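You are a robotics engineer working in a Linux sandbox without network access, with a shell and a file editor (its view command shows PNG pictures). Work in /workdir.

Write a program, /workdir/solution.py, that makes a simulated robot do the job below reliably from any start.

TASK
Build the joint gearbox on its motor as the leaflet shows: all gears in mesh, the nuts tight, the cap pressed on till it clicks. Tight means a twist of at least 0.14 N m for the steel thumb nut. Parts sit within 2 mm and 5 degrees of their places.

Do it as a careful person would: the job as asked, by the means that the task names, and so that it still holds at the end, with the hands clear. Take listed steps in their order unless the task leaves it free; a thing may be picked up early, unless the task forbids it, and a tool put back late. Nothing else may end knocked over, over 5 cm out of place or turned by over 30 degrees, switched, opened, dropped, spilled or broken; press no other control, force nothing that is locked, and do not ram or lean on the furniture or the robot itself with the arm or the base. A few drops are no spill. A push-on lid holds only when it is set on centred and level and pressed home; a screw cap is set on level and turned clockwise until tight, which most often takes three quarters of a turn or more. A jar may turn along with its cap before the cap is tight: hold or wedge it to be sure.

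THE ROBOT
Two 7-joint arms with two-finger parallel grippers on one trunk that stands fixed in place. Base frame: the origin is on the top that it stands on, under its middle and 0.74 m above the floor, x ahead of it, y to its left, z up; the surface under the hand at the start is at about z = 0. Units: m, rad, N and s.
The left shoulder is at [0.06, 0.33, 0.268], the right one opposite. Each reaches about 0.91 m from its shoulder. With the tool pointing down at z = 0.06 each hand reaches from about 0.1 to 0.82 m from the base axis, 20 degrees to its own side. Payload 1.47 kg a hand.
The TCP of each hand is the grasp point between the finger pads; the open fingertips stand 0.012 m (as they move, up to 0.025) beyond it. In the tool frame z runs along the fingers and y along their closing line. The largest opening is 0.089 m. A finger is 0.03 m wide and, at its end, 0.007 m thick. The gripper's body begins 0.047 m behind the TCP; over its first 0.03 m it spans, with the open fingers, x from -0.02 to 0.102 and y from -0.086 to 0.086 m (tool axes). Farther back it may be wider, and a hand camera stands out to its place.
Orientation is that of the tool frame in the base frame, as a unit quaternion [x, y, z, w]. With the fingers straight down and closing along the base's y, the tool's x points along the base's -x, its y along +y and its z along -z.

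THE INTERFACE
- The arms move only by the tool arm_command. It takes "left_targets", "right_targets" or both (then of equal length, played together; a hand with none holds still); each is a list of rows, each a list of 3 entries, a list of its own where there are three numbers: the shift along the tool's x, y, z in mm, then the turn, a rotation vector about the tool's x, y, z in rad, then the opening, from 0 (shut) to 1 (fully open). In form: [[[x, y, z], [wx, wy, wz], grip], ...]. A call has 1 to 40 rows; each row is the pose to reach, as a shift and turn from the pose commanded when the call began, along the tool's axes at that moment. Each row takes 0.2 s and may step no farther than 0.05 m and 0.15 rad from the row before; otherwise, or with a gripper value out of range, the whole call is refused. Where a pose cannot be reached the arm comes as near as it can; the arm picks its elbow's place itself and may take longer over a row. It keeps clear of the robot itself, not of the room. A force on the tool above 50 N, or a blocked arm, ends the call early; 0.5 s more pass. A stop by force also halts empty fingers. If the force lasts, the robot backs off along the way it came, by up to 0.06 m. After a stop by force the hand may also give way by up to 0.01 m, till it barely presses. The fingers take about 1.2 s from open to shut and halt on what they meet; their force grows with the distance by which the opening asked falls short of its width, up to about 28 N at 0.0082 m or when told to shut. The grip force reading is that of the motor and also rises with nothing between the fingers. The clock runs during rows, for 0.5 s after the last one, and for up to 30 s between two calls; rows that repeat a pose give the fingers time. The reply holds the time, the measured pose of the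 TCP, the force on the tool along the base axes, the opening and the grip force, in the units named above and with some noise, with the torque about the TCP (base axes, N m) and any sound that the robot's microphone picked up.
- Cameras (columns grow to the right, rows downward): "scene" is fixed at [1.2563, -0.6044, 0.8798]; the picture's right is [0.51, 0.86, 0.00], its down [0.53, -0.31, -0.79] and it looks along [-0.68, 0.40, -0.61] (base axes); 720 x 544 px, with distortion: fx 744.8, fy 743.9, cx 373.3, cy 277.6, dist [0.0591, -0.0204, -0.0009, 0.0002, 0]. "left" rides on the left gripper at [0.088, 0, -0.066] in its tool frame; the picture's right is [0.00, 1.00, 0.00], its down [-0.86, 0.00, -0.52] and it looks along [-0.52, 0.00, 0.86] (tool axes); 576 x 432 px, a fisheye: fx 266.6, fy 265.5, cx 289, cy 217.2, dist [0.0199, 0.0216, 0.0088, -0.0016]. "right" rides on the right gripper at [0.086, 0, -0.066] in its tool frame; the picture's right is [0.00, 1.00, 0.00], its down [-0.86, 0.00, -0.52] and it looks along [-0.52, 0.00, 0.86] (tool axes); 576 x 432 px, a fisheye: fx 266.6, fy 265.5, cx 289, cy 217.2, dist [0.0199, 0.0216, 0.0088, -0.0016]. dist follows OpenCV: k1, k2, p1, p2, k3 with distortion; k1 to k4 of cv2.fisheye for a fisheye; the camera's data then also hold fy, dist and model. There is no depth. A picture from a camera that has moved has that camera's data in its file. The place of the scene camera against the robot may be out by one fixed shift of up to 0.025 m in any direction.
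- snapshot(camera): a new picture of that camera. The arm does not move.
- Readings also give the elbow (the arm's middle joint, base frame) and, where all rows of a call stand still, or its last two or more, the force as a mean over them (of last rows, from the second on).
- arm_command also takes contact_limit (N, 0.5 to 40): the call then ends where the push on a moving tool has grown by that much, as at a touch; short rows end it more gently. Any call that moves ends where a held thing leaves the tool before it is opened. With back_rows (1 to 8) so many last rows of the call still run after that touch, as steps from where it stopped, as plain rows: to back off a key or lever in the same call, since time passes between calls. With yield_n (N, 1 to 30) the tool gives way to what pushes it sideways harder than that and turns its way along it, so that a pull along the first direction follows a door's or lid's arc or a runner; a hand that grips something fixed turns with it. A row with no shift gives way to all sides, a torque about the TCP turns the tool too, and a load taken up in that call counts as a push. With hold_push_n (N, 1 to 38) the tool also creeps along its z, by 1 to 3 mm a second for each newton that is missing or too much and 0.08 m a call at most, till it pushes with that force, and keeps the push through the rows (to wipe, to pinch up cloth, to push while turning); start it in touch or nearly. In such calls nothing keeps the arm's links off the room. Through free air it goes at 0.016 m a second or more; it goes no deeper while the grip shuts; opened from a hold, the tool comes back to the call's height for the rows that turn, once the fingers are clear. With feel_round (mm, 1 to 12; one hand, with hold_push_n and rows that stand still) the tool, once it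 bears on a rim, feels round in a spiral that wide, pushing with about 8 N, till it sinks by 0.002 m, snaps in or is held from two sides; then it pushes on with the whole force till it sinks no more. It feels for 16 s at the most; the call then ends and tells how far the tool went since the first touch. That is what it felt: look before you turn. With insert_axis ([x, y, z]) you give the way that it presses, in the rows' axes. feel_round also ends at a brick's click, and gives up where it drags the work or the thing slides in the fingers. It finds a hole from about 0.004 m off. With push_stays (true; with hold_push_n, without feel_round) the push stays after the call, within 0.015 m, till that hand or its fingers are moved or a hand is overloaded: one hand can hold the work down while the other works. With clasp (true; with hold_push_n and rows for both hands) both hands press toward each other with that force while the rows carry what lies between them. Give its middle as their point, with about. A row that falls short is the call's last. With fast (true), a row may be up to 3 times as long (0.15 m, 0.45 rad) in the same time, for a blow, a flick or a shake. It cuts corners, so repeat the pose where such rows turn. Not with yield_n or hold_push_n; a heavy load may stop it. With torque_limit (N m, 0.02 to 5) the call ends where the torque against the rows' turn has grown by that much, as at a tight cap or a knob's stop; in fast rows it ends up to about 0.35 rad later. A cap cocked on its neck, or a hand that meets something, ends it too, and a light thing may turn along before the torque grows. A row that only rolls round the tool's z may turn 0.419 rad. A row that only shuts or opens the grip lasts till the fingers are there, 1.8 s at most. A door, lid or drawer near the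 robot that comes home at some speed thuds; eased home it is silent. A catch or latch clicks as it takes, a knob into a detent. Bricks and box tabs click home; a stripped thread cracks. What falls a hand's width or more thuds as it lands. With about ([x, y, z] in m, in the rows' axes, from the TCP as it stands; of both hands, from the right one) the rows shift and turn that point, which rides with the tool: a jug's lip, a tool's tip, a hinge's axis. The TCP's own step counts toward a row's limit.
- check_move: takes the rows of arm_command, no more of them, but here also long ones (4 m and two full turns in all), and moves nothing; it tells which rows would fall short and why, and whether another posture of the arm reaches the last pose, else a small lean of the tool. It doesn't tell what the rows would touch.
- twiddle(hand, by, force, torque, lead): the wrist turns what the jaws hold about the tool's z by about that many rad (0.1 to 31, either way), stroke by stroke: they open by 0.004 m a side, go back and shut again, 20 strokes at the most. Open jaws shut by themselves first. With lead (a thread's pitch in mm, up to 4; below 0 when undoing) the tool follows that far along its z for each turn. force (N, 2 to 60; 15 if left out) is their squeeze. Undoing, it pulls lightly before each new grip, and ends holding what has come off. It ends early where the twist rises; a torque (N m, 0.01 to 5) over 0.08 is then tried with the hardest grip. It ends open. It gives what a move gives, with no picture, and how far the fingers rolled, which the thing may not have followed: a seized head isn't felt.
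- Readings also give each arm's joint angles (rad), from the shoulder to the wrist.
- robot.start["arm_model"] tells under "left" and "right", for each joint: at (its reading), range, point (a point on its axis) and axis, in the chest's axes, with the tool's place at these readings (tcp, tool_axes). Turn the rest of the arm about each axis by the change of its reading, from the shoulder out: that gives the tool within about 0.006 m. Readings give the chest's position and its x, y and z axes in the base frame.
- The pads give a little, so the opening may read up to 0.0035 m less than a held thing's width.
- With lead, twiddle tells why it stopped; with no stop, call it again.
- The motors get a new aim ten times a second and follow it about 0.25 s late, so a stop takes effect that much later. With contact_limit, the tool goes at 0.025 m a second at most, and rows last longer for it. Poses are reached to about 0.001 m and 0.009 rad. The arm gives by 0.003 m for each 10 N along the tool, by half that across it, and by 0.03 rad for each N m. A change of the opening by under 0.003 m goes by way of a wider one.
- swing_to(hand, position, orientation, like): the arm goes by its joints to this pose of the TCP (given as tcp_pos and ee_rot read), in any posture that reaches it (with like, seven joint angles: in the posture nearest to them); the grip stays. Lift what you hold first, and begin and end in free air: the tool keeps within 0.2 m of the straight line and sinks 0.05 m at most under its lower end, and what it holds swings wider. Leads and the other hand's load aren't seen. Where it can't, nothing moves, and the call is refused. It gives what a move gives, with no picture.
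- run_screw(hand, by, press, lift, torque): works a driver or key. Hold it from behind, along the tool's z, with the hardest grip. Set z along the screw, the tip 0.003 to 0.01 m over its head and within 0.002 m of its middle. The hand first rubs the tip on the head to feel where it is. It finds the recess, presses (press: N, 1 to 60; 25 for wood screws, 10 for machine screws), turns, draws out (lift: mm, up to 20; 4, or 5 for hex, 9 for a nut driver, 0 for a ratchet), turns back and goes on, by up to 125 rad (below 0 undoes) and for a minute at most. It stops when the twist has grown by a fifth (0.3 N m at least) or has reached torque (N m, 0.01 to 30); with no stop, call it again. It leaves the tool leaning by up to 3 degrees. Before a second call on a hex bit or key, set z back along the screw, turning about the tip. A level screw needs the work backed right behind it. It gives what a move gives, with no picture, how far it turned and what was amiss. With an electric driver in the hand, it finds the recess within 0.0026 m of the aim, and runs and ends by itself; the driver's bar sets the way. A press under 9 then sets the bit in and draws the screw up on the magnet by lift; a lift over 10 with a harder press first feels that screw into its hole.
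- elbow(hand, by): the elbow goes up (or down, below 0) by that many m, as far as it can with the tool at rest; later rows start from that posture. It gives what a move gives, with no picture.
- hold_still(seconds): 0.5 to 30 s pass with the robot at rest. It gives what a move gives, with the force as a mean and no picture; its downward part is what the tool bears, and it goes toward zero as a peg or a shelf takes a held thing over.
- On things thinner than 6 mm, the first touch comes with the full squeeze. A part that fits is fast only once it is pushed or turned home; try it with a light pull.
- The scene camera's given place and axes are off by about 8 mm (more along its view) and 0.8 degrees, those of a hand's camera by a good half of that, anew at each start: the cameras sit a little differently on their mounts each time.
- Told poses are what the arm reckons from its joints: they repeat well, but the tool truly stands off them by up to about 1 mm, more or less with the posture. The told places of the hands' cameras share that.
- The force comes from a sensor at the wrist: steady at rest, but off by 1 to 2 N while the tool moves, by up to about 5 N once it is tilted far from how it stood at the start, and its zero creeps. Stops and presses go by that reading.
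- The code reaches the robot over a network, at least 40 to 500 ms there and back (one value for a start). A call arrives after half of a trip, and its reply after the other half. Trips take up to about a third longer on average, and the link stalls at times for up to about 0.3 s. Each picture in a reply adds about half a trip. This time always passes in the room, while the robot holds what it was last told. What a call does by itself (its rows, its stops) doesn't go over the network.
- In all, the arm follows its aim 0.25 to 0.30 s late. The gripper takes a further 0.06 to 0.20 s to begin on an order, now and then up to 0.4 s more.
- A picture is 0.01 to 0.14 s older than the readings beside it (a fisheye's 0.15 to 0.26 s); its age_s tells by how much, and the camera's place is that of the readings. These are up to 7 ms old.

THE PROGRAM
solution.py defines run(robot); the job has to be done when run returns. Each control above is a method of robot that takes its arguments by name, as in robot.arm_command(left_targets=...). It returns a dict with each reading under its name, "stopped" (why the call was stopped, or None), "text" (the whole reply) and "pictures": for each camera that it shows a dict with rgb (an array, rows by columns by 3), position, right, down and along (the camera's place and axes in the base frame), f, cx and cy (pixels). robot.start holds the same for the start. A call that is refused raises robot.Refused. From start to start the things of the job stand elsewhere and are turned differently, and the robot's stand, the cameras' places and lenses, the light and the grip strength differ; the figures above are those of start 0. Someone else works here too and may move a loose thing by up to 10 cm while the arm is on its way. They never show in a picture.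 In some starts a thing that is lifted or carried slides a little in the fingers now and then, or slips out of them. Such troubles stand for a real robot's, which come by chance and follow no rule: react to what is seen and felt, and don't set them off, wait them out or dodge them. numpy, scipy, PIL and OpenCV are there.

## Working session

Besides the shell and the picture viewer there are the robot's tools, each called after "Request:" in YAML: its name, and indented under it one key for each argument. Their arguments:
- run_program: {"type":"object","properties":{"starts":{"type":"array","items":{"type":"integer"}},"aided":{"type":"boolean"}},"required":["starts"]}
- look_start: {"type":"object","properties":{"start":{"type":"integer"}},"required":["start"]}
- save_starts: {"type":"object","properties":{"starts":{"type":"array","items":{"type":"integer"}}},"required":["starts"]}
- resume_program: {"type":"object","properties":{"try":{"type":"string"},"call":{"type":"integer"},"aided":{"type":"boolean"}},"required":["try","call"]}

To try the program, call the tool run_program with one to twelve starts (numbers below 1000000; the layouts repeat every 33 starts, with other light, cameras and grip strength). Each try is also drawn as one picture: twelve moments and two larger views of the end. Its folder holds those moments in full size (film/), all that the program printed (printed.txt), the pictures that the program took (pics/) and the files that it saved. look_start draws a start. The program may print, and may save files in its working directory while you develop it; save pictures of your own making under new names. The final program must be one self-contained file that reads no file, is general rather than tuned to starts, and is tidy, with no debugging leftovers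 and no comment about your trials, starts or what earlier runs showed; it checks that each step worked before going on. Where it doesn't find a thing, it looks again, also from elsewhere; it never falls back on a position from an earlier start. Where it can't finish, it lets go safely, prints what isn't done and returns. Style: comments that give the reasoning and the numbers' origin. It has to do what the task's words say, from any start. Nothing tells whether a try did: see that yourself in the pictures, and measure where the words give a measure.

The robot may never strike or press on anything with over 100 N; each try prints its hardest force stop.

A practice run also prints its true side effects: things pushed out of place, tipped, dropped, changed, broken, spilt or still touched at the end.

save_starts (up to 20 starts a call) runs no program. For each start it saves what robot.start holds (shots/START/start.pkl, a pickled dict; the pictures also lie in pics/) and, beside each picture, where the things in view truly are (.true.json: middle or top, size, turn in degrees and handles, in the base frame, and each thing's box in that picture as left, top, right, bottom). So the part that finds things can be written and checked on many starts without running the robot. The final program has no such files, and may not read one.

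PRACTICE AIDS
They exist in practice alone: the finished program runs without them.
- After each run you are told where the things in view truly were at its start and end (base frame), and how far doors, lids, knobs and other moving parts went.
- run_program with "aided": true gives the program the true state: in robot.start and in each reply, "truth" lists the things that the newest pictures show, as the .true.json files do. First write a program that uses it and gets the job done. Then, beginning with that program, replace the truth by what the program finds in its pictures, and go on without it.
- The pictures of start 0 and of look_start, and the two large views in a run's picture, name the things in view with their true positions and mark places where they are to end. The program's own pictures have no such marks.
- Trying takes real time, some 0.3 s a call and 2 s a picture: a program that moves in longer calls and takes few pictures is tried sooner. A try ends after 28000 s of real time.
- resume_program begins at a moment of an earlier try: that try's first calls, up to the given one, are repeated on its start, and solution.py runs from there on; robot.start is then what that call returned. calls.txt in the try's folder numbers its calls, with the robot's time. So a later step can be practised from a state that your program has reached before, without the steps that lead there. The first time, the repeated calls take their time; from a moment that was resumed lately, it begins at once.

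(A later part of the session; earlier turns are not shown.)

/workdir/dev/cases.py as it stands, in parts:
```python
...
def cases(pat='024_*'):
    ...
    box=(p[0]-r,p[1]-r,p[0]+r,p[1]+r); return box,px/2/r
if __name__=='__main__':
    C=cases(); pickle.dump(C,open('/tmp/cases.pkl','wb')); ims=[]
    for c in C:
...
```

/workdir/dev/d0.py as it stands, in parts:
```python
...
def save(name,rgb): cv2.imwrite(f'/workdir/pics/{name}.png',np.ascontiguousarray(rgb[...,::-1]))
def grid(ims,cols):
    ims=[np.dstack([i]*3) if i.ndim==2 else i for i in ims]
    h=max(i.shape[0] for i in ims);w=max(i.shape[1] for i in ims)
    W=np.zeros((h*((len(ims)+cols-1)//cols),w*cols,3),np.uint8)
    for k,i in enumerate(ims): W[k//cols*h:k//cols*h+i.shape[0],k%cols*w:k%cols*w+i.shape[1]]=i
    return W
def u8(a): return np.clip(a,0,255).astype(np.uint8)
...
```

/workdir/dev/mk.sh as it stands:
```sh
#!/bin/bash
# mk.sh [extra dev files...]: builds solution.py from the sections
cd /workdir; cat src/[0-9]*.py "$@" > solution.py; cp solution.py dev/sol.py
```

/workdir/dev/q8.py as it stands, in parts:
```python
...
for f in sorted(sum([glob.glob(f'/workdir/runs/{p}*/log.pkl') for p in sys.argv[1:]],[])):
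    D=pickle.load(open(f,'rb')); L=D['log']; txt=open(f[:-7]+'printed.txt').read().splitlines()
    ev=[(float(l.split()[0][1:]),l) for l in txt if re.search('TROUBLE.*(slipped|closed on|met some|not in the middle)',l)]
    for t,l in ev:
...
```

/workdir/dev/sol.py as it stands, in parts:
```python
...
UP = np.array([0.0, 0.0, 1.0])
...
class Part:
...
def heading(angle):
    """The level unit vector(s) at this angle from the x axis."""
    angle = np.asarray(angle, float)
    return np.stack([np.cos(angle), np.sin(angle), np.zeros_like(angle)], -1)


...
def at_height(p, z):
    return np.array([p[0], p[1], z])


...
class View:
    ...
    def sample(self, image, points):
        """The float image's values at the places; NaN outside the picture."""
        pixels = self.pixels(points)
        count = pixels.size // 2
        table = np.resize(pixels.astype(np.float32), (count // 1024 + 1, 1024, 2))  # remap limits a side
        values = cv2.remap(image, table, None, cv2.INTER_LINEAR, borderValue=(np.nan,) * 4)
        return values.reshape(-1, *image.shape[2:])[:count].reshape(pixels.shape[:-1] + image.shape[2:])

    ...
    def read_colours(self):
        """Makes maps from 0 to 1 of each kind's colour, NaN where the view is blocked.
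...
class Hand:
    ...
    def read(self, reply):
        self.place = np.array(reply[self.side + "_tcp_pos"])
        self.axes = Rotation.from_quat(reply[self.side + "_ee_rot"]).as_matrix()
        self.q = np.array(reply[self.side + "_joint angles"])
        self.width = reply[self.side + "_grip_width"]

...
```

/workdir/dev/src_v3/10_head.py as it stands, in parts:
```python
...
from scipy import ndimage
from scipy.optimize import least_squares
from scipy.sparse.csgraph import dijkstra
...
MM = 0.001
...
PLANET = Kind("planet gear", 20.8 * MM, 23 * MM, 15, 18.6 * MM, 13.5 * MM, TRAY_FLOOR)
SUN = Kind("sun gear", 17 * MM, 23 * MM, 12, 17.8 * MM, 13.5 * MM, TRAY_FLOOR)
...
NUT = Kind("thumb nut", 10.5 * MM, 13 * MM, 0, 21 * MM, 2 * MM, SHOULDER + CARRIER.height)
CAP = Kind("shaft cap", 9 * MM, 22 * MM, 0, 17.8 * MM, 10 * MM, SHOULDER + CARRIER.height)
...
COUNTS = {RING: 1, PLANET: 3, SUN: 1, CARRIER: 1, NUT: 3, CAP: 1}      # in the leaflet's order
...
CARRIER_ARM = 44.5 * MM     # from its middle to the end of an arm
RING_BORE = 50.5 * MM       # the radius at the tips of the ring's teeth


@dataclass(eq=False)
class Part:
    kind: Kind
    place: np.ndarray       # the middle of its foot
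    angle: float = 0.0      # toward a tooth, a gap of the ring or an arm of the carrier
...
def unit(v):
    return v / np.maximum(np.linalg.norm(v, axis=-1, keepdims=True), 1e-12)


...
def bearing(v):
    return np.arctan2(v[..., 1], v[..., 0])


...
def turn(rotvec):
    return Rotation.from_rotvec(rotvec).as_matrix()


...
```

View /workdir/pics/drop.png

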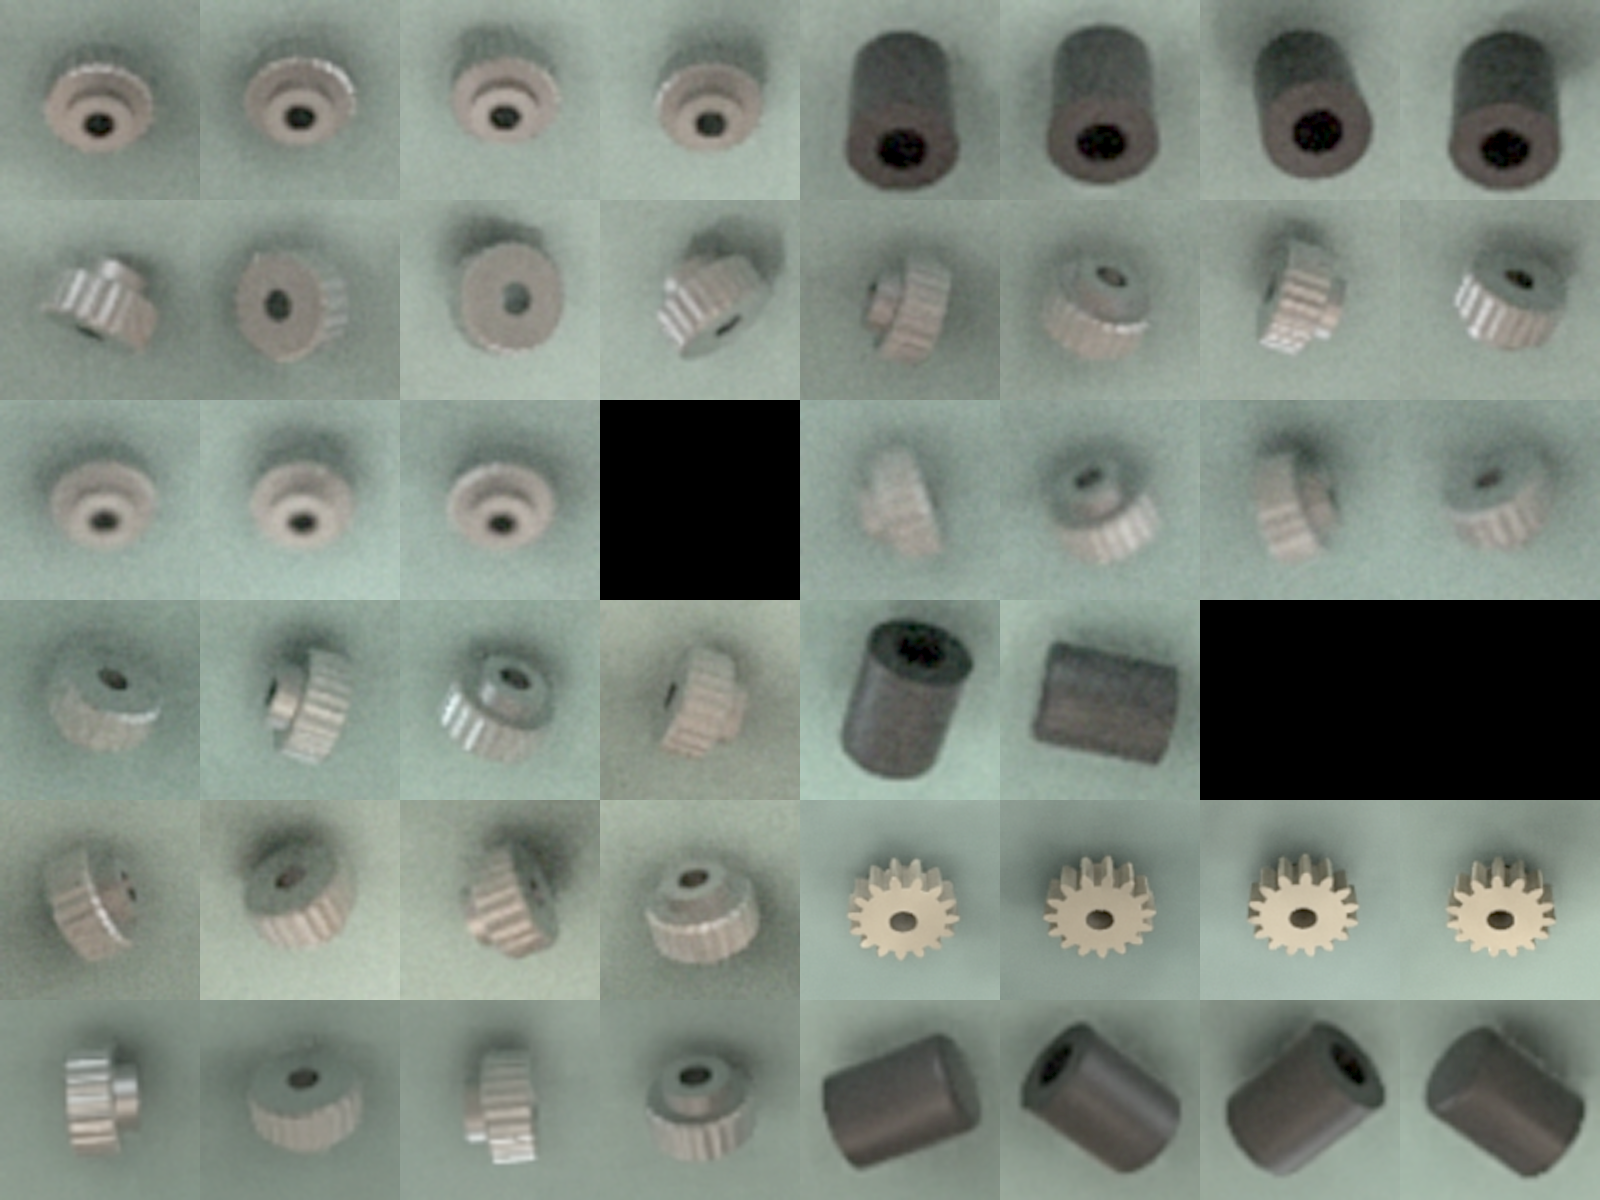

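```bash
cd /workdir; python - <<'E'
import re
p='src/10_head.py'; s=open(p).read()
s=s.replace("from scipy.optimize import least_squares","from scipy.optimize import differential_evolution, least_squares")
s=s.replace('''RING_BORE = 50.5 * MM       # the radius at the tips of the ring's teeth
''','''RING_BORE = 50.5 * MM       # the radius at the tips of the ring's teeth
# The parts that can topple, as drums (radius, from, to) with the widest first, and their bores' radii.
DRUMS = {kind: np.array(drums) * MM for kind, drums in {
    PLANET: [(20.3, 0, 12), (9.3, 12, 23)], SUN: [(16.5, 0, 12), (8.9, 12, 23)],
    NUT: [(10.3, 5, 13), (6.2, 0, 5)], CAP: [(8.9, 0, 22)]}.items()}
BORES = {PLANET: 5.2 * MM, SUN: 4.2 * MM, NUT: 3.1 * MM, CAP: 4.2 * MM}
''')
open(p,'w').write(s)
open('src/55_tumbled.py','w').write('''
# ================================== Parts that may lie any way up ==================================

def cast(origin, rays, kind, middles, axes):
    """For each pose (rows) and ray (columns): whether it sees the part's own colour, and whether its
    bore. Polished steel shows the table's colour wherever it mirrors the ray downward."""
    start = (origin - middles + axes * kind.height / 2).astype(np.float32)      # from the part's foot
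    rays, axes = rays.astype(np.float32), axes.astype(np.float32)
    level, climb = (start * axes).sum(1, keepdims=True), axes @ rays.T + 1e-7   # along the part's axis
    slant = 1.0001 - climb ** 2
    nearest = (level * climb - start @ rays.T) / slant      # how far on the ray passes the axis
    miss = (start ** 2).sum(1, keepdims=True) - level ** 2 - slant * nearest ** 2       # and by how much, squared
    depth, wall = np.ones_like(climb), np.zeros_like(climb)
    for radius, low, high in DRUMS[kind].tolist():
        half, ends = np.sqrt(np.maximum(radius ** 2 - miss, 0) / slant), ((low - level) / climb, (high - level) / climb)
        enter = np.maximum(nearest - half, np.minimum(*ends))
        hit = (enter < np.minimum(nearest + half, np.maximum(*ends))) & (enter < depth)
        depth, wall = np.where(hit, enter, depth), np.where(hit, (enter == nearest - half) / np.float32(radius), wall)
    bore = (wall == 0) & (miss + slant * (depth - nearest) ** 2 < BORES[kind] ** 2) & ((climb > 0) | (kind is not CAP))
    shown = (depth < 1) & ~bore
    if kind is NUT:
        outward = start[:, 2:] + depth * rays[:, 2] - (level + depth * climb) * axes[:, 2:]
        shown &= rays[:, 2] > 2 * np.where(wall > 0, slant * (depth - nearest) * outward * wall ** 2, climb * axes[:, 2:])
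    return shown, bore


def fit_drums(views, part, slack, swing):
    """Fits a small part whose middle is known within `slack` (x, y, z) and the components of its
    axis within `swing`. Returns it, and the share of its colour in the views that this explains."""
    kind, patches = part.kind, []
    size = np.hypot(kind.radius, kind.height / 2) + max(slack)
    steps = np.linspace(-size, size, 44)
    for view in views:
        across = turn(np.cross(view.axes[:, 2], unit(part.middle - view.place))) @ view.axes[:, :2]
        points = part.middle + np.dstack(np.meshgrid(steps, steps)) @ across.T
        colour, bright = (view.sample(view.maps[key], points) for key in (kind, "bright"))
        bright = np.nan_to_num(bright)
        hollow = ndimage.grey_closing(bright, size=int(2.6 * BORES[kind] / (steps[1] - steps[0]))) - bright
        gains = np.nan_to_num([2 * colour - 1, np.clip(hollow / 0.15, 0, 3) - 1 + 0 * colour]).reshape(2, -1)
        patches.append((view.place, unit(points - view.place).reshape(-1, 3), gains.astype(np.float32)))

    def loss(x):
        return -sum(mark @ gain for origin, rays, gains in patches
                    for mark, gain in zip(cast(origin, rays, kind, x[:3].T, unit(x[3:].T)), gains))

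    ...
''')
E
cat > dev/r1.py <<'E'
from cases import *
def cast2(origin, rays, kind, middles, axes): return cast(origin, rays, kind, middles, axes)
def patches_of(views,kind,mid,slack,n=44):
    patches=[]
    size = np.hypot(kind.radius, kind.height / 2) + slack
    steps = np.linspace(-size, size, n)
    for view in views:
        across = turn(np.cross(view.axes[:, 2], unit(mid - view.place))) @ view.axes[:, :2]
        points = mid + np.dstack(np.meshgrid(steps, steps)) @ across.T
        colour, bright = (view.sample(view.maps[key], points) for key in (kind, "bright"))
        bright = np.nan_to_num(bright)
        hollow = ndimage.grey_closing(bright, size=int(2.6 * BORES[kind] / (steps[1] - steps[0]))) - bright
        gains = np.nan_to_num([2 * colour - 1, np.clip(hollow / 0.15, 0, 3) - 1 + 0 * colour]).reshape(2, -1)
        patches.append((view.place, unit(points - view.place).reshape(-1, 3), gains.astype(np.float32)))
    return patches
def fit(views,kind,mid,slack=.008,seed=0,pop=15,it=50):
    P=patches_of(views,kind,mid,slack)
    def loss(x):
        return -sum(mark @ gain for origin, rays, gains in P for mark, gain in zip(cast(origin, rays, kind, x[:3].T, unit(x[3:].T)), gains))
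    b=np.c_[np.r_[mid-slack,-1,-1,-1],np.r_[mid+slack,1,1,1]]
    r=differential_evolution(loss,b,popsize=pop,maxiter=it,tol=0,seed=seed,vectorized=True,updating='deferred',polish=False,recombination=.9,strategy='rand1bin' if 0 else 'best1bin')
    return r.x[:3],unit(r.x[3:]),-r.fun/sum(np.maximum(g[0],0).sum() for _,_,g in P),P
if __name__=='__main__':
    C=pickle.load(open('/tmp/cases.pkl','rb')); ims=[]; rng=np.random.default_rng(0)
    for c in C:
        kind=[k for k in COUNTS if k==c['kind']][0]
        for v in c['views']: v.read_colours()
        res=[]
        for seed in range(2):
            t0=time.time(); m,a,q,P=fit(c['views'],kind,c['c']+rng.uniform(-.003,.003,3),seed=seed)
            res.append('%s tilt %3.0f az %4.0f q %.2f %.1fs'%(np.round((m-c['c'])/MM,1),np.degrees(np.arccos(a[2])),np.degrees(bearing(a)),q,time.time()-t0))
        print(c['run'][4:],kind.name[:6],len(c['views']),'true',c['tilt'],c['yaw'],'|',' | '.join(res),flush=True)
        if c['tilt']:
            for o,r,g in P[:3]:
                sh,bo=cast(o,r,kind,m[None],a[None])
                ims+=[cv2.resize(u8(np.dstack([(g[0]+1)*127,(g[1]+1)*80,0*g[0]]).reshape(44,44,3)),None,fx=3,fy=3,interpolation=0),cv2.resize(u8(np.dstack([sh[0]*255,bo[0]*255,0*g[0]]).reshape(44,44,3)),None,fx=3,fy=3,interpolation=0)]
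            ims+=[ims[-1]*0]*(-len(ims)%6)
    save('cast',grid(ims,12))
E
dev/mk.sh; cd dev; python r1.py
```

```text
start0 planet 4 true 0 114.0 | [ 0.7 -1.  -0.5] tilt   0 az  -58 q 1.00 0.5s | [ 0.7 -1.1 -0.5] tilt   2 az -165 q 1.00 0.5s
start0 sun ge 4 true 0 2.0 | [-0.3  0.2 -0.3] tilt   0 az  -67 q 0.93 0.5s | [-2.7 -1.7 -8.2] tilt 131 az -147 q 0.84 0.5s
start0 thumb  4 true 180 109.0 | [ 1.1 -0.5 -3.9] tilt   1 az   60 q 0.95 0.7s | [ 1.1  0.  -3.9] tilt   5 az -112 q 0.94 0.7s
start0 shaft  4 true 180 -160.0 | [ 0.9 -0.  -0.1] tilt 179 az   63 q 1.10 0.4s | [ 0.9 -0.1 -0.2] tilt 178 az   25 q 1.11 0.4s
start0 planet 4 true 0 129.0 | [-0.  -1.3 -0.3] tilt   1 az   92 q 0.97 0.5s | [ 0.1 -1.1 -0.5] tilt   2 az   91 q 0.99 0.6s
start0 thumb  4 true 45 -42.0 | [ 0.6  1.2 -0.2] tilt  46 az  -26 q 1.09 0.7s | [0.9 1.  0.1] tilt  44 az  -26 q 1.09 0.7s
start0 planet 4 true 0 83.0 | [ 0.5 -0.4 -0.5] tilt   0 az -147 q 1.01 0.5s | [ 0.7 -0.7 -0.3] tilt   4 az -122 q 1.01 0.5s
start0 thumb  4 true 90 -4.0 | [ 1.2 -0.2  0.1] tilt  90 az   85 q 1.01 0.7s | [ 1.4 -0.2  0. ] tilt  91 az   88 q 1.02 0.7s
start1 sun ge 4 true 0 -153.0 | [ 2.5 -0.5 -5. ] tilt  95 az  -20 q 0.87 0.6s | [-2.  -2.3 -4.2] tilt  98 az -113 q 0.86 0.6s
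start1 thumb  3 true 180 -144.0 | [-0.3 -0.3 -3.6] tilt   5 az   50 q 0.91 0.6s | [-0.6 -0.5 -3.9] tilt   5 az   32 q 0.90 0.6s
start1 planet 4 true 0 -150.0 | [-0.2  0.2 -0.2] tilt   1 az   80 q 0.99 0.5s | [-0.6  0.  -0.1] tilt   1 az   -8 q 0.99 0.5s
start1 planet 4 true 0 -3.0 | [-1.1 -0.3 -8.8] tilt 152 az -169 q 0.89 0.5s | [-0.   0.1 -0. ] tilt   1 az  127 q 0.98 0.5s
start1 thumb  4 true 90 39.0 | [ 0.1  0.4 -0.2] tilt  88 az  132 q 0.93 0.7s | [ 0.1 -0.2 -0.3] tilt  89 az  131 q 0.92 0.7s
start3 planet 2 true 0 121.0 | [ 0.3 -0.4 -0.5] tilt   3 az  132 q 1.00 0.3s | [ 0.1 -0.3 -0.3] tilt   3 az   99 q 1.00 0.3s
start3 sun ge 4 true 0 119.0 | [-0.6 -0.2 -0.2] tilt   1 az  -92 q 0.97 0.5s | [-1.8 -3.8 -4.8] tilt  97 az -110 q 0.87 0.6s
start3 thumb  4 true 90 -96.0 | [ 0.7 -0.3  0.3] tilt  91 az  175 q 1.04 0.7s | [ 0.2 -0.5  0.5] tilt  89 az  172 q 1.04 0.7s
start3 shaft  2 true 90 92.0 | [ 0.6  0.3 -0.9] tilt  96 az -176 q 1.04 0.2s | [ 0.9  0.5 -0.1] tilt  99 az -174 q 1.04 0.2s
start3 planet 4 true 0 150.0 | [ 0.   0.2 -0.2] tilt   1 az   -4 q 0.99 0.5s | [-0.1  0.4 -0.1] tilt   2 az -150 q 0.99 0.5s
start3 thumb  4 true 90 45.0 | [-0.1  0.   0.2] tilt  90 az  -43 q 0.99 0.6s | [ 0.1 -0.2  0.4] tilt  90 az  -43 q 0.99 0.7s
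start9 planet 4 true 180 87.0 | [ 0.1 -0.  -0.7] tilt 177 az -146 q 0.98 0.5s | [ 0.7  0.2 -0.5] tilt 179 az   25 q 0.98 0.5s
start9 sun ge 4 true 0 -122.0 | [-0.4  0.8 -0.8] tilt   3 az -155 q 0.97 0.5s | [-0.4  0.5 -0.6] tilt   1 az  -96 q 0.97 0.5s
start9 thumb  4 true 90 -156.0 | [-0.5 -0.1 -0. ] tilt  88 az  -69 q 1.03 0.7s | [-0.8  0.2  0.1] tilt  90 az  -69 q 1.02 0.7s
start9 shaft  4 true 90 64.0 | [ 0.8  0.3 -1.4] tilt  95 az  151 q 0.96 0.3s | [ 0.7  0.2 -1.2] tilt  95 az  150 q 0.96 0.3s
start9 planet 4 true 0 87.0 | [-0.4  0.1 -0.3] tilt   1 az  153 q 0.98 0.5s | [-1.6  0.1 -9.7] tilt 150 az -163 q 0.88 0.5s
start9 thumb  4 true 0 48.0 | [ 0.2 -0.  -1. ] tilt   1 az  162 q 1.14 0.7s | [ 0.1  0.  -1. ] tilt   1 az  173 q 1.14 0.7s
start9 planet 4 true 0 -81.0 | [  0.7  -0.8 -10.5] tilt 151 az  -74 q 0.92 0.5s | [0.  0.5 0.1] tilt   1 az  -62 q 0.98 0.5s
start9 thumb  4 true 0 42.0 | [ 0.   0.1 -0.8] tilt   1 az   39 q 1.13 0.7s | [ 0.1  0.5 -0.8] tilt   1 az  -64 q 1.14 0.7s
```

View /workdir/pics/cast.png

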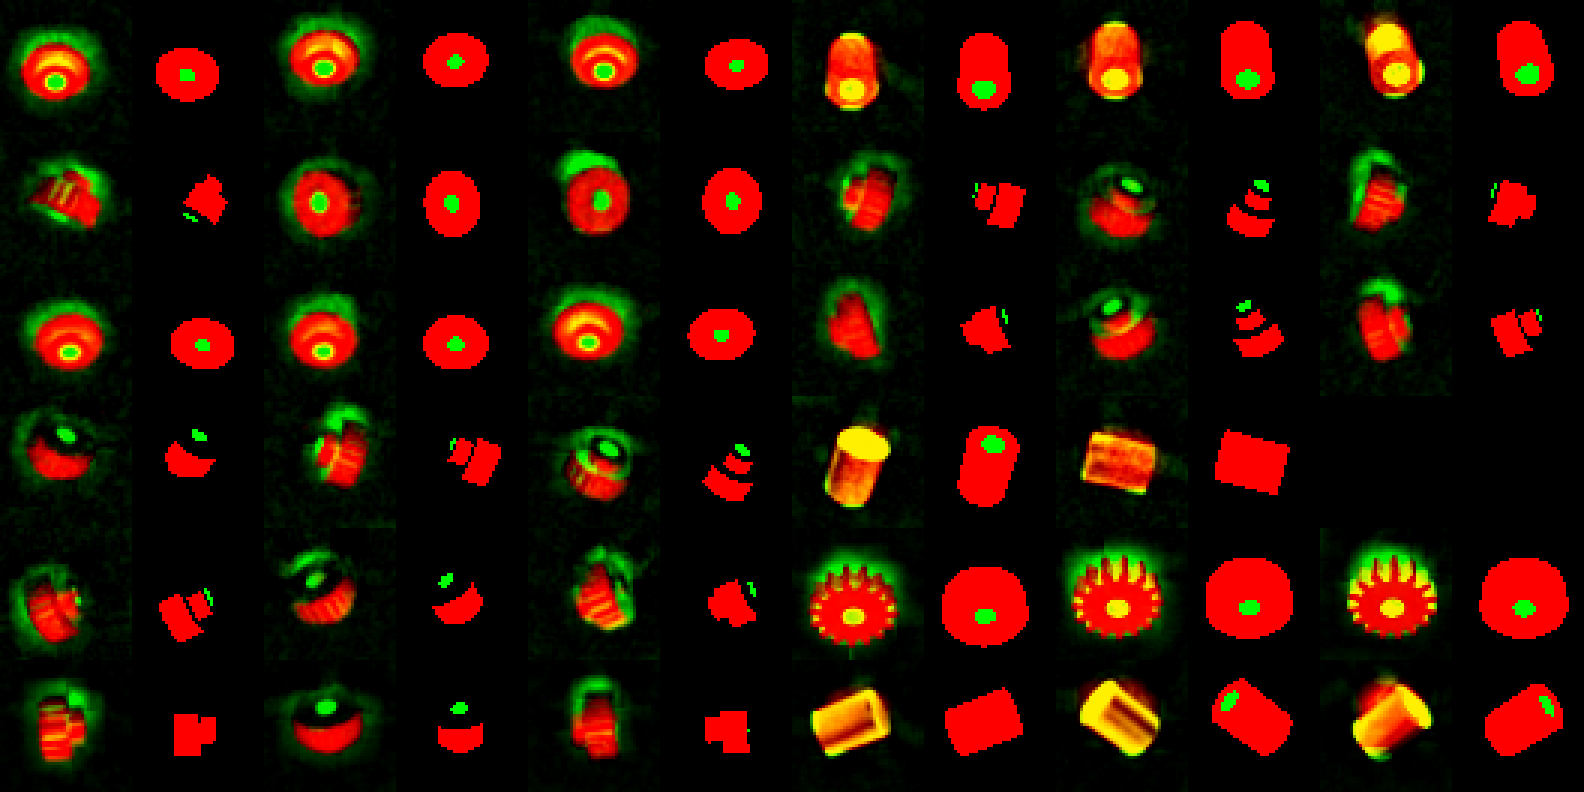

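```bash
cd /workdir; python - <<'E'
p='src/55_tumbled.py'; s=open(p).read()
s=s[:s.index('def fit_drums')]
s+='''def evolve(loss, bounds):
    """The least loss within the bounds, and where it is. `loss` takes many guesses, one to a column."""
    best = differential_evolution(loss, bounds, popsize=10, maxiter=40, tol=0, recombination=0.9, seed=0,
                                  vectorized=True, updating="deferred", polish=False)
    return best.fun, best.x


def underside(kind, rise):
    """How far a part reaches below its middle, if its axis has that much of an upward component."""
    drums = DRUMS.get(kind, [(kind.radius, 0, kind.height)])
    return np.max([radius * np.sqrt(np.maximum(1 - rise ** 2, 0)) + (kind.height / 2 - z) * rise
                   for radius, *ends in drums for z in ends], 0)


def fit_drums(views, part, slack, aloft, bands):
    """Fits a small part within `slack` of where it is thought to be, with its lowest point within
    `aloft` and its axis within one of the `bands` of (bearing, tilt). The bands are fitted one by
    one, as a part looks much the same either way up. Returns it and how well it fits."""
    def posed(x):
        axes = heading(x[3]) * np.sin(x[4])[..., None] + UP * np.cos(x[4])[..., None]
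        return np.stack([x[0], x[1], x[2] + underside(kind, axes[..., 2])], -1), axes

    def loss(x):
        return -sum(marks @ gain for origin, rays, gains in patches
                    for marks, gain in zip(cast(origin, rays, kind, *posed(x)), gains))

    kind, patches = part.kind, []
    steps = np.linspace(-1, 1, 44) * (np.hypot(kind.radius, kind.height / 2) + slack + np.ptp(aloft) / 2)
    for view in views:
        across = turn(np.cross(view.axes[:, 2], unit(part.middle - view.place))) @ view.axes[:, :2]
        points = part.middle + np.dstack(np.meshgrid(steps, steps)).reshape(-1, 2) @ across.T
        colour, bright = (view.sample(view.maps[key], points) for key in (kind, "bright"))
        if (colour > 0.5).any():        # a bore is darker than the part by 0.4 or more
            gains = [2 * colour - 1, np.clip((np.median(bright[colour > 0.5]) - bright) / 0.2, 0, 3) - 1]
            patches.append((view.place, unit(points - view.place), np.nan_to_num(gains)))
    if not patches:
        return part, 0.0
    where = [*np.add.outer(part.middle[:2], [-slack, slack]), aloft]
    least, x = min((evolve(loss, where + list(band)) for band in bands), key=lambda fit: fit[0])
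    middle, axis = posed(x)
    area = sum(marks.sum() for origin, rays, _ in patches for marks in cast(origin, rays, kind, middle[None], axis[None]))
    tilt = tuple(x[4] * heading(x[3] + np.pi / 2)[:2])
    return Part(kind, middle - axis * kind.height / 2, 0.0, tilt, part.trust), -least / max(area, 1)
'''
open(p,'w').write(s)
E
cat > dev/r2.py <<'E'
from cases import *
BANDS=[((-3.6,3.6),np.radians(b)) for b in ((0,25),(25,70),(70,110),(110,155),(155,180))]
if __name__=='__main__':
    C=pickle.load(open('/tmp/cases.pkl','rb')); ims=[]; rng=np.random.default_rng(int(sys.argv[1]))
    for c in C:
        kind=[k for k in COUNTS if k==c['kind']][0]
        res=[]
        for V in (c['views'],c['views'][:2],c['views'][-1:]):
            t0=time.time(); p,q=fit_drums(V,Part(kind,at_height(c['c']+rng.uniform(-.005,.005,3),0)),.009,(-.0005,.016 if len(V)>1 else .0005),BANDS); a=p.axes[:,2]
            res.append('%s tilt %3.0f az %4.0f q %.2f %.1fs'%(np.round((p.middle-c['c'])/MM,1),np.degrees(np.arccos(a[2])),np.degrees(bearing(a)),q,time.time()-t0)+(' BAD' if abs(np.degrees(np.arccos(a[2]))-c['tilt'])>12 else ''))
        print(c['run'][4:],kind.name[:6],len(c['views']),'true',c['tilt'],'|',' | '.join(res),flush=True)
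E
dev/mk.sh; cd dev; python r2.py 0
```

```text
start0 planet 4 true 0 | [ 0.8 -1.1 -0.6] tilt   1 az  136 q 0.72 1.3s | [ 0.8 -1.5 -0.5] tilt   1 az   98 q 0.71 0.7s | [ 0.4 -0.7 -0.9] tilt   0 az  -97 q 0.76 0.4s
start0 sun ge 4 true 0 | [ 0.1  0.  -0.6] tilt   1 az -178 q 0.64 1.4s | [ 0.1  0.  -0.4] tilt   0 az   71 q 0.70 0.7s | [-0.1  1.8  3.1] tilt  14 az  -92 q 0.53 0.4s BAD
start0 thumb  4 true 180 | [ 0.9 -0.4 -0.4] tilt 177 az  -20 q 0.99 1.9s | [ 1.2 -0.2 -0.1] tilt 176 az   91 q 0.98 1.0s | [0.8 0.2 0.6] tilt 173 az -101 q 0.91 0.6s
start0 shaft  4 true 180 | [0.9 0.  0.1] tilt 178 az   70 q 0.96 1.1s | [ 0.9 -0.3  0.1] tilt 178 az   12 q 1.00 0.6s | [0.7 0.4 0.4] tilt 177 az   32 q 0.96 0.4s
start0 planet 4 true 0 | [ 0.2 -0.8 -0.6] tilt   0 az   75 q 0.73 1.6s | [ 0.6 -1.  -0.8] tilt   0 az   12 q 0.73 0.9s | [ 0.3 -1.  -0.3] tilt   2 az  -52 q 0.76 0.5s
start0 thumb  4 true 45 | [ 0.4  1.  -0.1] tilt  47 az  -24 q 0.76 1.7s | [-0.   1.3  0.1] tilt  49 az  -23 q 0.81 1.0s | [-1.7  7.8  1. ] tilt  82 az  100 q 0.83 0.5s BAD
start0 planet 4 true 0 | [ 0.2 -0.2 -0.5] tilt   1 az  -80 q 0.71 1.3s | [ 0.5 -0.8 -0.6] tilt   1 az  -34 q 0.69 0.7s | [ 0.5 -0.6 -0.8] tilt   0 az  -88 q 0.74 0.4s
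start0 thumb  4 true 90 | [1.  0.2 0.3] tilt  87 az   87 q 0.83 1.9s | [ 1.4 -0.3  0.1] tilt  91 az   92 q 0.82 1.0s | [1.7 1.  0.5] tilt  89 az   90 q 0.91 0.5s
start1 sun ge 4 true 0 | [-0.5  1.  -0.7] tilt   0 az -169 q 0.70 1.6s | [-0.8  1.   0.2] tilt   1 az  -48 q 0.71 0.8s | [-0.6 -0.2 -0.5] tilt   2 az  127 q 0.75 0.4s
start1 thumb  3 true 180 | [-0.  -0.2 -0.3] tilt 179 az -177 q 1.00 1.3s | [-0.1 -0.   0.3] tilt 175 az  139 q 0.97 1.1s | [-0.7  0.7  1.7] tilt 170 az  -81 q 0.91 0.6s
start1 planet 4 true 0 | [-0.1  0.  -0.2] tilt   1 az  -42 q 0.70 1.8s | [ 0.1  0.9 -0.4] tilt   1 az   54 q 0.71 1.0s | [-0.5 -0.2 -0.1] tilt   1 az  -70 q 0.72 0.5s
start1 planet 4 true 0 | [ 0.  -0.1 -0.2] tilt   0 az  179 q 0.74 1.6s | [-0.2 -0.   0.5] tilt   0 az  120 q 0.75 0.8s | [ 0.  -0.3 -0.6] tilt   1 az  -79 q 0.75 0.5s
start1 thumb  4 true 90 | [0.1 0.3 0.3] tilt  88 az  133 q 0.90 1.9s | [ 0.6 -0.2 -0.1] tilt  89 az  129 q 0.91 1.0s | [-0.2  0.1  1.1] tilt  95 az  128 q 0.95 0.5s
start3 planet 2 true 0 | [-0.4 -0.7 -0.2] tilt   0 az  163 q 0.70 0.8s | [ 0.3 -0.1 -0.7] tilt   0 az  151 q 0.69 0.8s | [-0.4 -0.2 -0.7] tilt   1 az -179 q 0.75 0.4s
start3 sun ge 4 true 0 | [-0.8 -0.3  0. ] tilt   3 az   -7 q 0.80 1.6s | [-0.1  0.1 -0.8] tilt   0 az  132 q 0.80 0.8s | [-0.2 -0.7 -0.8] tilt   1 az  -49 q 0.80 0.4s
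start3 thumb  4 true 90 | [ 0.9 -0.7  0.7] tilt  92 az  174 q 0.79 2.1s | [ 0.9 -0.5  0.2] tilt  90 az  174 q 0.86 1.1s | [-0.6 -1.5  0.7] tilt  85 az  168 q 0.89 0.6s
start3 shaft  2 true 90 | [ 0.6  0.7 -0.1] tilt  88 az    5 q 0.76 0.7s | [ 0.7  0.4 -0.3] tilt  92 az -177 q 0.82 0.7s | [0.4 1.3 0.6] tilt  85 az    7 q 0.80 0.4s
start3 planet 4 true 0 | [ 0.1  0.1 -0.1] tilt   1 az   93 q 0.69 1.3s | [-0.1 -0.  -0.5] tilt   1 az   28 q 0.70 0.7s | [ 0.2 -0.4 -1. ] tilt   0 az  145 q 0.67 0.4s
start3 thumb  4 true 90 | [-0.2 -0.2  0.2] tilt  89 az  -48 q 0.87 1.8s | [-0.2 -3.1  4.5] tilt  64 az  -44 q 0.77 0.9s BAD | [ 0.8 -0.3  0.1] tilt  84 az  -46 q 0.82 0.5s
start9 planet 4 true 180 | [ 0.5  0.4 -0.4] tilt 179 az -159 q 0.69 1.9s | [ 0.7 -0.9  0.3] tilt 171 az  -92 q 0.73 1.0s | [0.4 1.1 0.4] tilt 171 az   95 q 0.79 0.5s
start9 sun ge 4 true 0 | [-0.7  0.5 -0.6] tilt   2 az   92 q 0.79 1.9s | [ 0.   1.1 -0.6] tilt   0 az   33 q 0.80 1.0s | [-0.6  0.5 -0.4] tilt   0 az  -78 q 0.77 0.5s
start9 thumb  4 true 90 | [-1.1  1.6  0.8] tilt  98 az  -68 q 0.80 2.2s | [-0.8  0.9  0.5] tilt  96 az  -66 q 0.82 1.2s | [-1.5  1.3  1.1] tilt  93 az  -69 q 0.92 0.6s
start9 shaft  4 true 90 | [ 0.4  0.1 -0.5] tilt  90 az  151 q 0.79 1.5s | [ 0.5 -0.3 -0.3] tilt  88 az  -32 q 0.72 0.8s | [0.3 3.3 3. ] tilt  71 az  133 q 0.91 0.4s BAD
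start9 planet 4 true 0 | [-0.8  0.4 -0.1] tilt   0 az   -3 q 0.68 1.9s | [ 0.2  0.6 -0.1] tilt   2 az -106 q 0.67 1.0s | [-0.6 -0.9 -1. ] tilt   0 az   36 q 0.76 0.5s
start9 thumb  4 true 0 | [ 0.4  0.1 -0.9] tilt   1 az -132 q 0.99 2.2s | [ 0.4  0.5 -0.2] tilt   7 az -137 q 0.97 1.2s | [ 0.1  0.3 -0.6] tilt   2 az  142 q 0.93 0.6s
start9 planet 4 true 0 | [0.4 0.8 0.1] tilt   2 az -151 q 0.72 1.9s | [0.7 1.1 0.1] tilt   2 az  161 q 0.69 1.0s | [-0.  -0.4 -0.9] tilt   0 az  -88 q 0.78 0.5s
start9 thumb  4 true 0 | [ 0.2  0.6 -0.7] tilt   0 az   46 q 0.96 2.2s | [ 0.4  0.6 -0.6] tilt   3 az -113 q 0.98 1.2s | [-0.7  0.1 -0.5] tilt   1 az   34 q 0.95 0.6s
```

```bash
cd /workdir/dev; sed -i "s|txt=open(f\[:-7\]+'printed.txt').read().splitlines()|txt=open(f[:-7]+('notes.txt' if glob.glob(f[:-7]+'notes.txt') else 'printed.txt')).read().splitlines()|; s/'TROUBLE.\*(slipped|closed on|met some|not in the middle)'/'TROUBLE.*(slipped)'/" q8.py; python q8.py 020 021 022 023 2>&1 | cut -c1-170; grep -n "" ../runs/023_start2/calls.txt | sed -n '1,3p;200,204p' | cut -c1-200
```

```text
021_start1/ t275 dt 2.7  the planet gear slipped out of the fi from [0.268, -0.016] to ([0.272, -0.016, 0.012], 0) motor [0.396, -0.141]
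021_start13 t306 dt 4.3  the planet gear slipped out of the fi from [0.231, 0.092] to ([0.282, 0.092, 0.012], 0) motor [0.53, 0.03]
021_start13 t435 dt 2.4  the carrier plate slipped out of the  from [0.772, 0.043] to ([0.761, 0.036, 0.017], 0) motor [0.53, 0.03]
021_start27 t92 dt 2.0  the ring gear slipped out of the fing from [0.217, 0.085] to ([0.229, 0.083, 0.009], 0) motor [0.43, 0.03]
021_start27 t112 dt 2.5  the ring gear slipped out of the fing from [0.217, 0.084] to ([0.229, 0.083, 0.009], 0) motor [0.43, 0.03]
021_start3/ t461 dt 6.0  the planet gear slipped out of the fi from [0.191, -0.09] to ([0.233, -0.003, 0.012], 0) motor [0.28, 0.12]
021_start3/ t487 dt 2.6  the planet gear slipped out of the fi from [0.233, -0.003] to None motor [0.28, 0.12]
021_start4/ t95 dt 3.0  the ring gear slipped out of the fing from [0.258, 0.108] to ([0.325, 0.073, 0.009], 0) motor [0.53, 0.03]
021_start4/ t189 dt 5.4  the planet gear slipped out of the fi from [0.134, 0.061] to ([0.307, 0.124, 0.012], 0) motor [0.53, 0.03]
021_start5/ t148 dt 5.3  the planet gear slipped out of the fi from [0.469, 0.519] to ([0.49, 0.449, 0.012], 0) motor [0.38, 0.22]
022_start2/ t373 dt 10.6  the carrier plate slipped out of the  from [0.476, -0.276] to ([0.571, -0.005, 0.072], 0) motor [0.53, 0.03]
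022_start24 t345 dt 2.8  the carrier plate slipped out of the  from [0.765, 0.058] to ([0.762, 0.052, 0.017], 0) motor [0.53, 0.03]
022_start24 t428 dt 7.3  the carrier plate slipped out of the  from [0.353, -0.005] to ([0.458, 0.063, 0.014], 13) motor [0.53, 0.03]
022_start27 t98 dt 4.8  the ring gear slipped out of the fing from [0.217, 0.085] to ([0.227, 0.064, 0.009], 0) motor [0.43, 0.03]
022_start29 t179 dt 2.9  the planet gear slipped out of the fi from [0.339, 0.131] to ([0.335, 0.135, 0.012], 0) motor [0.53, 0.03]
022_start29 t368 dt 6.1  the sun gear slipped out of the finge from [0.309, -0.262] to ([0.558, -0.178, 0.014], 122) motor [0.53, 0.03]
022_start3/ t328 dt 6.6  the planet gear slipped out of the fi from [0.191, -0.09] to ([0.23, -0.033, 0.012], 0) motor [0.28, 0.12]
022_start4/ t384 dt 7.0  the carrier plate slipped out of the  from [0.349, -0.009] to ([0.492, -0.07, 0.009], 170) motor [0.53, 0.03]
022_start5/ t176 dt 5.6  the planet gear slipped out of the fi from [0.469, 0.52] to ([0.456, 0.381, 0.012], 180) motor [0.38, 0.22]
023_start10 t1126 dt 5.1  the shaft cap slipped out of the fing from [0.137, -0.027] to ([0.195, -0.045, 0.011], 0) motor [0.37, -0.03]
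023_start12 t371 dt 3.9  the carrier plate slipped out of the  from [0.751, 0.13] to ([0.706, 0.122, 0.003], 0) motor [0.53, 0.03]
023_start2/ t418 dt 12.7  the carrier plate slipped out of the  from [0.476, -0.276] to ([0.715, 0.04, 0.003], 0) motor [0.53, 0.03]
023_start2/ t463 dt 3.2  the carrier plate slipped out of the  from [0.716, 0.039] to ([0.711, 0.037, 0.003], 0) motor [0.53, 0.03]
023_start2/ t507 dt 3.4  the carrier plate slipped out of the  from [0.711, 0.036] to ([0.713, 0.044, 0.003], 0) motor [0.53, 0.03]
023_start2/ t596 dt 4.9  the thumb nut slipped out of the fing from [0.648, 0.122] to ([0.636, 0.124, 0.01], 90) motor [0.53, 0.03]
023_start24 t437 dt 2.6  the thumb nut slipped out of the fing from [0.685, 0.025] to ([0.72, 0.033, 0.007], 180) motor [0.53, 0.03]
023_start5/ t88 dt 3.7  the ring gear slipped out of the fing from [0.363, 0.43] to ([0.356, 0.419, 0.009], 0) motor [0.38, 0.22]
1:1 1.3 s hold_still
2:2 1.6 s snapshot
3:3 3.2 s hold_still
200:200 362.9 s arm_command
201:201 364.8 s arm_command
202:202 366.1 s hold_still
203:203 366.5 s snapshot
204:204 368.6 s arm_command
```

```bash
cd /workdir; sed -n '/carrier/,/t447/p' runs/023_start2/notes.txt | head -30; echo; sed -n '/t23[0-9]/,/t262/p' runs/023_start21/notes.txt; cat runs/023*/notes.txt | grep glide | awk '{print $NF}' | sort -n | awk '{a[NR]=$1} END{print NR, a[int(NR*.5)], a[int(NR*.8)], a[int(NR*.9)], a[int(NR*.97)], a[NR]}'
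```

```text
t355 measured right carrier plate [762.7 -47.4  14. ] -12.19 0.99 lean -0.35
t365 grip carrier plate 20.10 [0.9 0.5 0.2]
t366 gripped [-0.1  0.  -0. ] 0.00 0.98
t372 glide 10 [ 0.2  0.  -0.2 -0.   0.2  0.  -0.1] 0.23
t374 glide 9 [ 0.4  0.  -0.5 -0.   0.3  0.  -0.2] 0.58
t379 glide 9 [ 0.2  0.  -0.2  0.   0.1 -0.  -0.1] 0.30
t395 measured right carrier plate [ 471.8 -269.4    0. ] -179.64 0.69 lean 0.00
t404 grip carrier plate 64.80 [ 0.1 -0.1  0.4]
t405 gripped [0.6 0.  0. ] 0.00 0.55
t408 fit room 5.52
t414 glide 12 [-0.3  0.   0.3 -0.  -0.1  0.   0.1] 0.34
t418    < arm_command stopped in row 11 (right hand): the held thing left the tool; the commanded pose  
t418 TROUBLE the carrier plate slipped out of the fingers
t447 measured left carrier plate [709.4  36.2   0. ] 22.50 0.62 lean 0.00
t458 grip carrier plate 65.10 [ 0.1 -0.7  1.2]
t460 gripped [-0.2 -0.   0. ] 0.00 0.56
t463    < arm_command stopped in row 5 (left hand): the held thing left the tool; the commanded pose i  
t463 TROUBLE the carrier plate slipped out of the fingers
t493 measured left carrier plate [705.5  34.3   0. ] 20.31 0.68 lean 0.00
t502 grip carrier plate 65.10 [ 0.4 -0.1  0.9]
t504 gripped [0.2 0.  0. ] 0.00 0.56
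t506 fit room 5.89
t507    < arm_command stopped in row 1 (left hand): the held thing left the tool; the commanded pose i  
t507 TROUBLE the carrier plate slipped out of the fingers
t535 measured left carrier plate [708.   40.1   0. ] 28.44 0.70 lean 0.00
t545 grip carrier plate 64.80 [ 0.2 -0.7  0.8]
t546 gripped [ 1.  0. -0.] 0.00 0.52
t549 fit room 5.75
t551 glide 8 [ 0.1  0.  -0.1  0.   0.  -0.  -0. ] 0.10
t554 glide 8 [ 0.1  0.  -0.2 -0.   0.1  0.  -0. ] 0.19

t234 grip planet gear 18.90 [-0.6  0.5  0.1]
t235 gripped [ 0.2 -0.  -0. ] 0.52 0.66
t236 fit room 2.32
t239 glide 8 [-0.2  0.   0.2 -0.  -0.   0.   0. ] 0.26
t242 glide 8 [-0.4  0.   0.4 -0.  -0.   0.  -0. ] 0.45
t244 motor [0.8 0.4 0. ] -0.11 0.50
t244 hold [ 0. -0. -0.] spin 0.05 tilt [0.  0.3] 0.44
t244 fit room 2.33
t247 glide 9 [-0.4  0.   0.4 -0.  -0.   0.  -0. ] 0.45
t249 motor [0.7 0.3 0. ] 0.11 0.53
t249 hold [0. 0. 0.] spin 0.00 tilt [0.  0.3] 0.44
t249 fit room 2.33
t252 glide 9 [-0.4  0.   0.4 -0.  -0.   0.  -0. ] 0.45
t254 motor [0.9 0.3 0. ] 0.05 0.51
t254 hold [0. 0. 0.] spin 0.00 tilt [0.  0.3] 0.45
t254 fit room 2.33
t254 TROUBLE the planet gear keeps shifting in the fingers
t256 glide 8 [-0.  0.  0. -0. -0. -0.  0.] 0.05
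t258 glide 8 [-0.1  0.   0.1  0.  -0.  -0.   0. ] 0.09
t269 measured left planet gear [489.7 181.7   0. ] -134.71 0.66 lean 0.00
t276 grip planet gear 18.90 [-0.4 -0.1 -0.2]
t278 gripped [0.1 0.  0. ] 0.84 0.64
t279 fit room 2.09
t282 glide 8 [-0.2  0.   0.2 -0.  -0.   0.   0. ] 0.24
t284 glide 8 [-0.3  0.   0.3 -0.  -0.   0.   0. ] 0.41
t286 motor [0.9 0.6 0. ] 0.26 0.53
t286 hold [ 0.   0.  -0.1] spin -0.28 tilt [ 0.2 -0.1] 0.42
t286 fit room 2.03
t293 high 0.13 [0.1 0.  0.1]
t297 inspect planet gear [-0.  -0.2  0.7] 3.88 [0. 0.] 0.33
t297 ring 3.35
t307 measured right sun gear [642.2  -1.3   0. ] 9.69 0.42 lean 0.00
t316 grip sun gear 17.70 [-0.8 -0.7  0.5]
t317 gripped [-0.6 -0.  -0. ] -0.12 0.50
t319 fit room 2.22
t321 glide 8 [ 0.1  0.  -0.1 -0.   0.   0.  -0. ] 0.13
t324 glide 10 [ 0. -0. -0. -0.  0.  0. -0.] 0.04
t325 motor [-0.2 -0.1  0. ] -0.21 0.43
t325 hold [ 0.  -0.   0.1] spin 0.29 tilt [-0.1  0.2] 0.50
t325 fit room 2.15
t332 high 0.18 [-0.9 -0.   0.2]
t337 inspect sun gear [-0.1  0.1  0.1] 4.14 [0. 0.] 0.18
t346 measured left carrier plate [ 139.8 -121.2   14. ] 47.50 0.79 lean 0.00
t354 grip carrier plate 64.80 [ 0.3 -0.4  0.2]
t355 gripped [ 0.6 -0.  -0. ] 0.00 0.49
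t356 fit room 3.87
t359 glide 8 [ 0.2  0.  -0.2 -0.   0.   0.  -0. ] 0.20
t361 glide 8 [ 0.3  0.  -0.3 -0.   0.   0.  -0. ] 0.34
t363 motor [-0.1 -0.2  0. ] -0.14 0.42
t363 hold [ 0.  -0.   0.4] spin 0.00 tilt [0.1 0.1] 0.59
t363 fit room 3.87
t367 high 15.23 [ 0.1  0.4 15.2]
t372    < arm_command stopped in row 2 (left hand): it sank and bears again, or is held from two sides  
t372 high -0.87 [ 0.1  0.6 -0.9]
t376 inspect carrier plate [-0.3 -0.1 -1. ] 30.38 [0. 0.] 0.78
t382 measured left thumb nut [438.2  94.5   0. ] 0.00 0.94 lean 0.00
t389 grip thumb nut 20.70 [-0.6 -0.3  0.5]
t390 gripped [ 0. -0. -0.] 0.00 0.96
t392 fit room 5.24
t393 glide 3 [-0.  0.  0.  0. -0. -0.  0.] 0.05
t395 glide 8 [-0.1  0.   0.1  0.  -0.  -0.   0. ] 0.16
t396 motor [-0.2 -0.1  0. ] 0.01 0.53
t396 hold [0.  0.  0.1] spin 0.00 tilt [-0. -0.] 0.94
t396 fit room 5.24
t402 hold [0. 0. 0.] spin 0.00 tilt [ 0.  -0.1] 0.82
t402 nut high 5.74 [0.2 0.5 5.7]
t436 twiddle [ 0.1 -0.3] 0.81  11.00 11.00
t484 twiddle [ 0.  -0.4] 3.46  11.00 21.99
t524 twiddle [ 0.6 -0.6] 3.21  11.00 32.99
t568    < twiddle the twist at the wrist rose to the torque asked for  
t568 twiddle [-0.2 -0.3] 3.36 the twist at the wrist rose to the torque asked for 5.13 38.12
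t572 inspect thumb nut [-0.5  0.1 -0.7] 0.00 [0. 0.] 0.60
t578 measured left thumb nut [149.2 -29.9   0. ] 0.00 0.94 lean 0.00
t585 grip thumb nut 21.30 [ 0.3 -0.4 -0.1]
t586 gripped [0.2 0.  0. ] 0.00 0.96
t588 fit room 3.30
t590 glide 7 [ 0.1 -0.  -0.1  0.  -0.  -0.  -0. ] 0.08
t592 glide 6 [ 0.1 -0.  -0.1 -0.   0.   0.  -0. ] 0.13
t593 motor [-0.2  0.   0. ] -0.07 0.45
t593 hold [ 0.   0.  -0.2] spin 0.00 tilt [0.  0.2] 0.92
t593 fit room 3.21
t599 hold [-0.  -0.   0.2] spin 0.00 tilt [0.  0.2] 0.93
t599 nut high 5.51 [-0.   0.1  5.8]
t641 twiddle [-0.5  0. ] 0.31  11.00 11.00
t690 twiddle [-0.2  0. ] 3.96  11.00 21.99
t731 twiddle [-0.2  0.1] 2.01  11.00 32.99
t776    < twiddle the twist at the wrist rose to the torque asked for  
t776 twiddle [-0.9  0.4] 3.66 the twist at the wrist rose to the torque asked for 5.27 38.26
t780 inspect thumb nut [ 0.   0.  -1.6] 0.00 [0. 0.] 0.65
t784 measured left thumb nut [502.3   4.8   0. ] 0.00 0.93 lean 0.00
t792 grip thumb nut 21.30 [ 0.1 -0.3  0.2]
t793 gripped [-0.  0.  0.] 0.00 0.95
t794 fit room 5.90
t798 glide 12 [-0.2  0.   0.2 -0.  -0.   0.   0. ] 0.21
t798 motor [-0.1  1.   0. ] 0.15 0.45
t798 hold [-0.   0.  -0.1] spin 0.00 tilt [-0.1  0.2] 0.84
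t798 fit room 5.87
t805 hold [-0.   0.  -0.1] spin 0.00 tilt [-0.1  0.1] 0.85
t805 nut high 5.76 [0.1 0.  5.7]
t849 twiddle [-0.4  0.6] 0.21  11.00 11.00
t890 twiddle [-0.8  0.3] 4.06  11.00 21.99
t939 twiddle [-0.8  0.7] 3.41  11.00 32.99
t974    < twiddle the twist at the wrist rose to the torque asked for  
t974 twiddle [-1.   0.4] 3.96 the twist at the wrist rose to the torque asked for 5.11 38.10
t978 inspect thumb nut [-0.1  0.   0.2] 0.00 [0. 0.] 0.43
t983 measured left shaft cap [393.7 129.9   0. ] 0.00 0.90 lean 0.00
t990 grip shaft cap 18.00 [ 0.6 -0.2  0.3]
t991 gripped [ 0.3 -0.  -0. ] 0.00 0.96
t993 fit room 3.70
t996 glide 12 [-0.2  0.   0.2 -0.  -0.   0.   0. ] 0.28
t998 motor [0.4 0.  0. ] -0.24 0.46
t998 hold [-0. -0. -0.] spin 0.00 tilt [0. 0.] 0.75
t998 fit room 3.70
t1002 cap high 0.83
t1005    < arm_command  snap 
t1005 cap [ 0.1 -0.1 -0.3] snap
t1015 END built 10 real 2033 s pics 67
294 0.16 0.32 0.40 0.50 0.62
```

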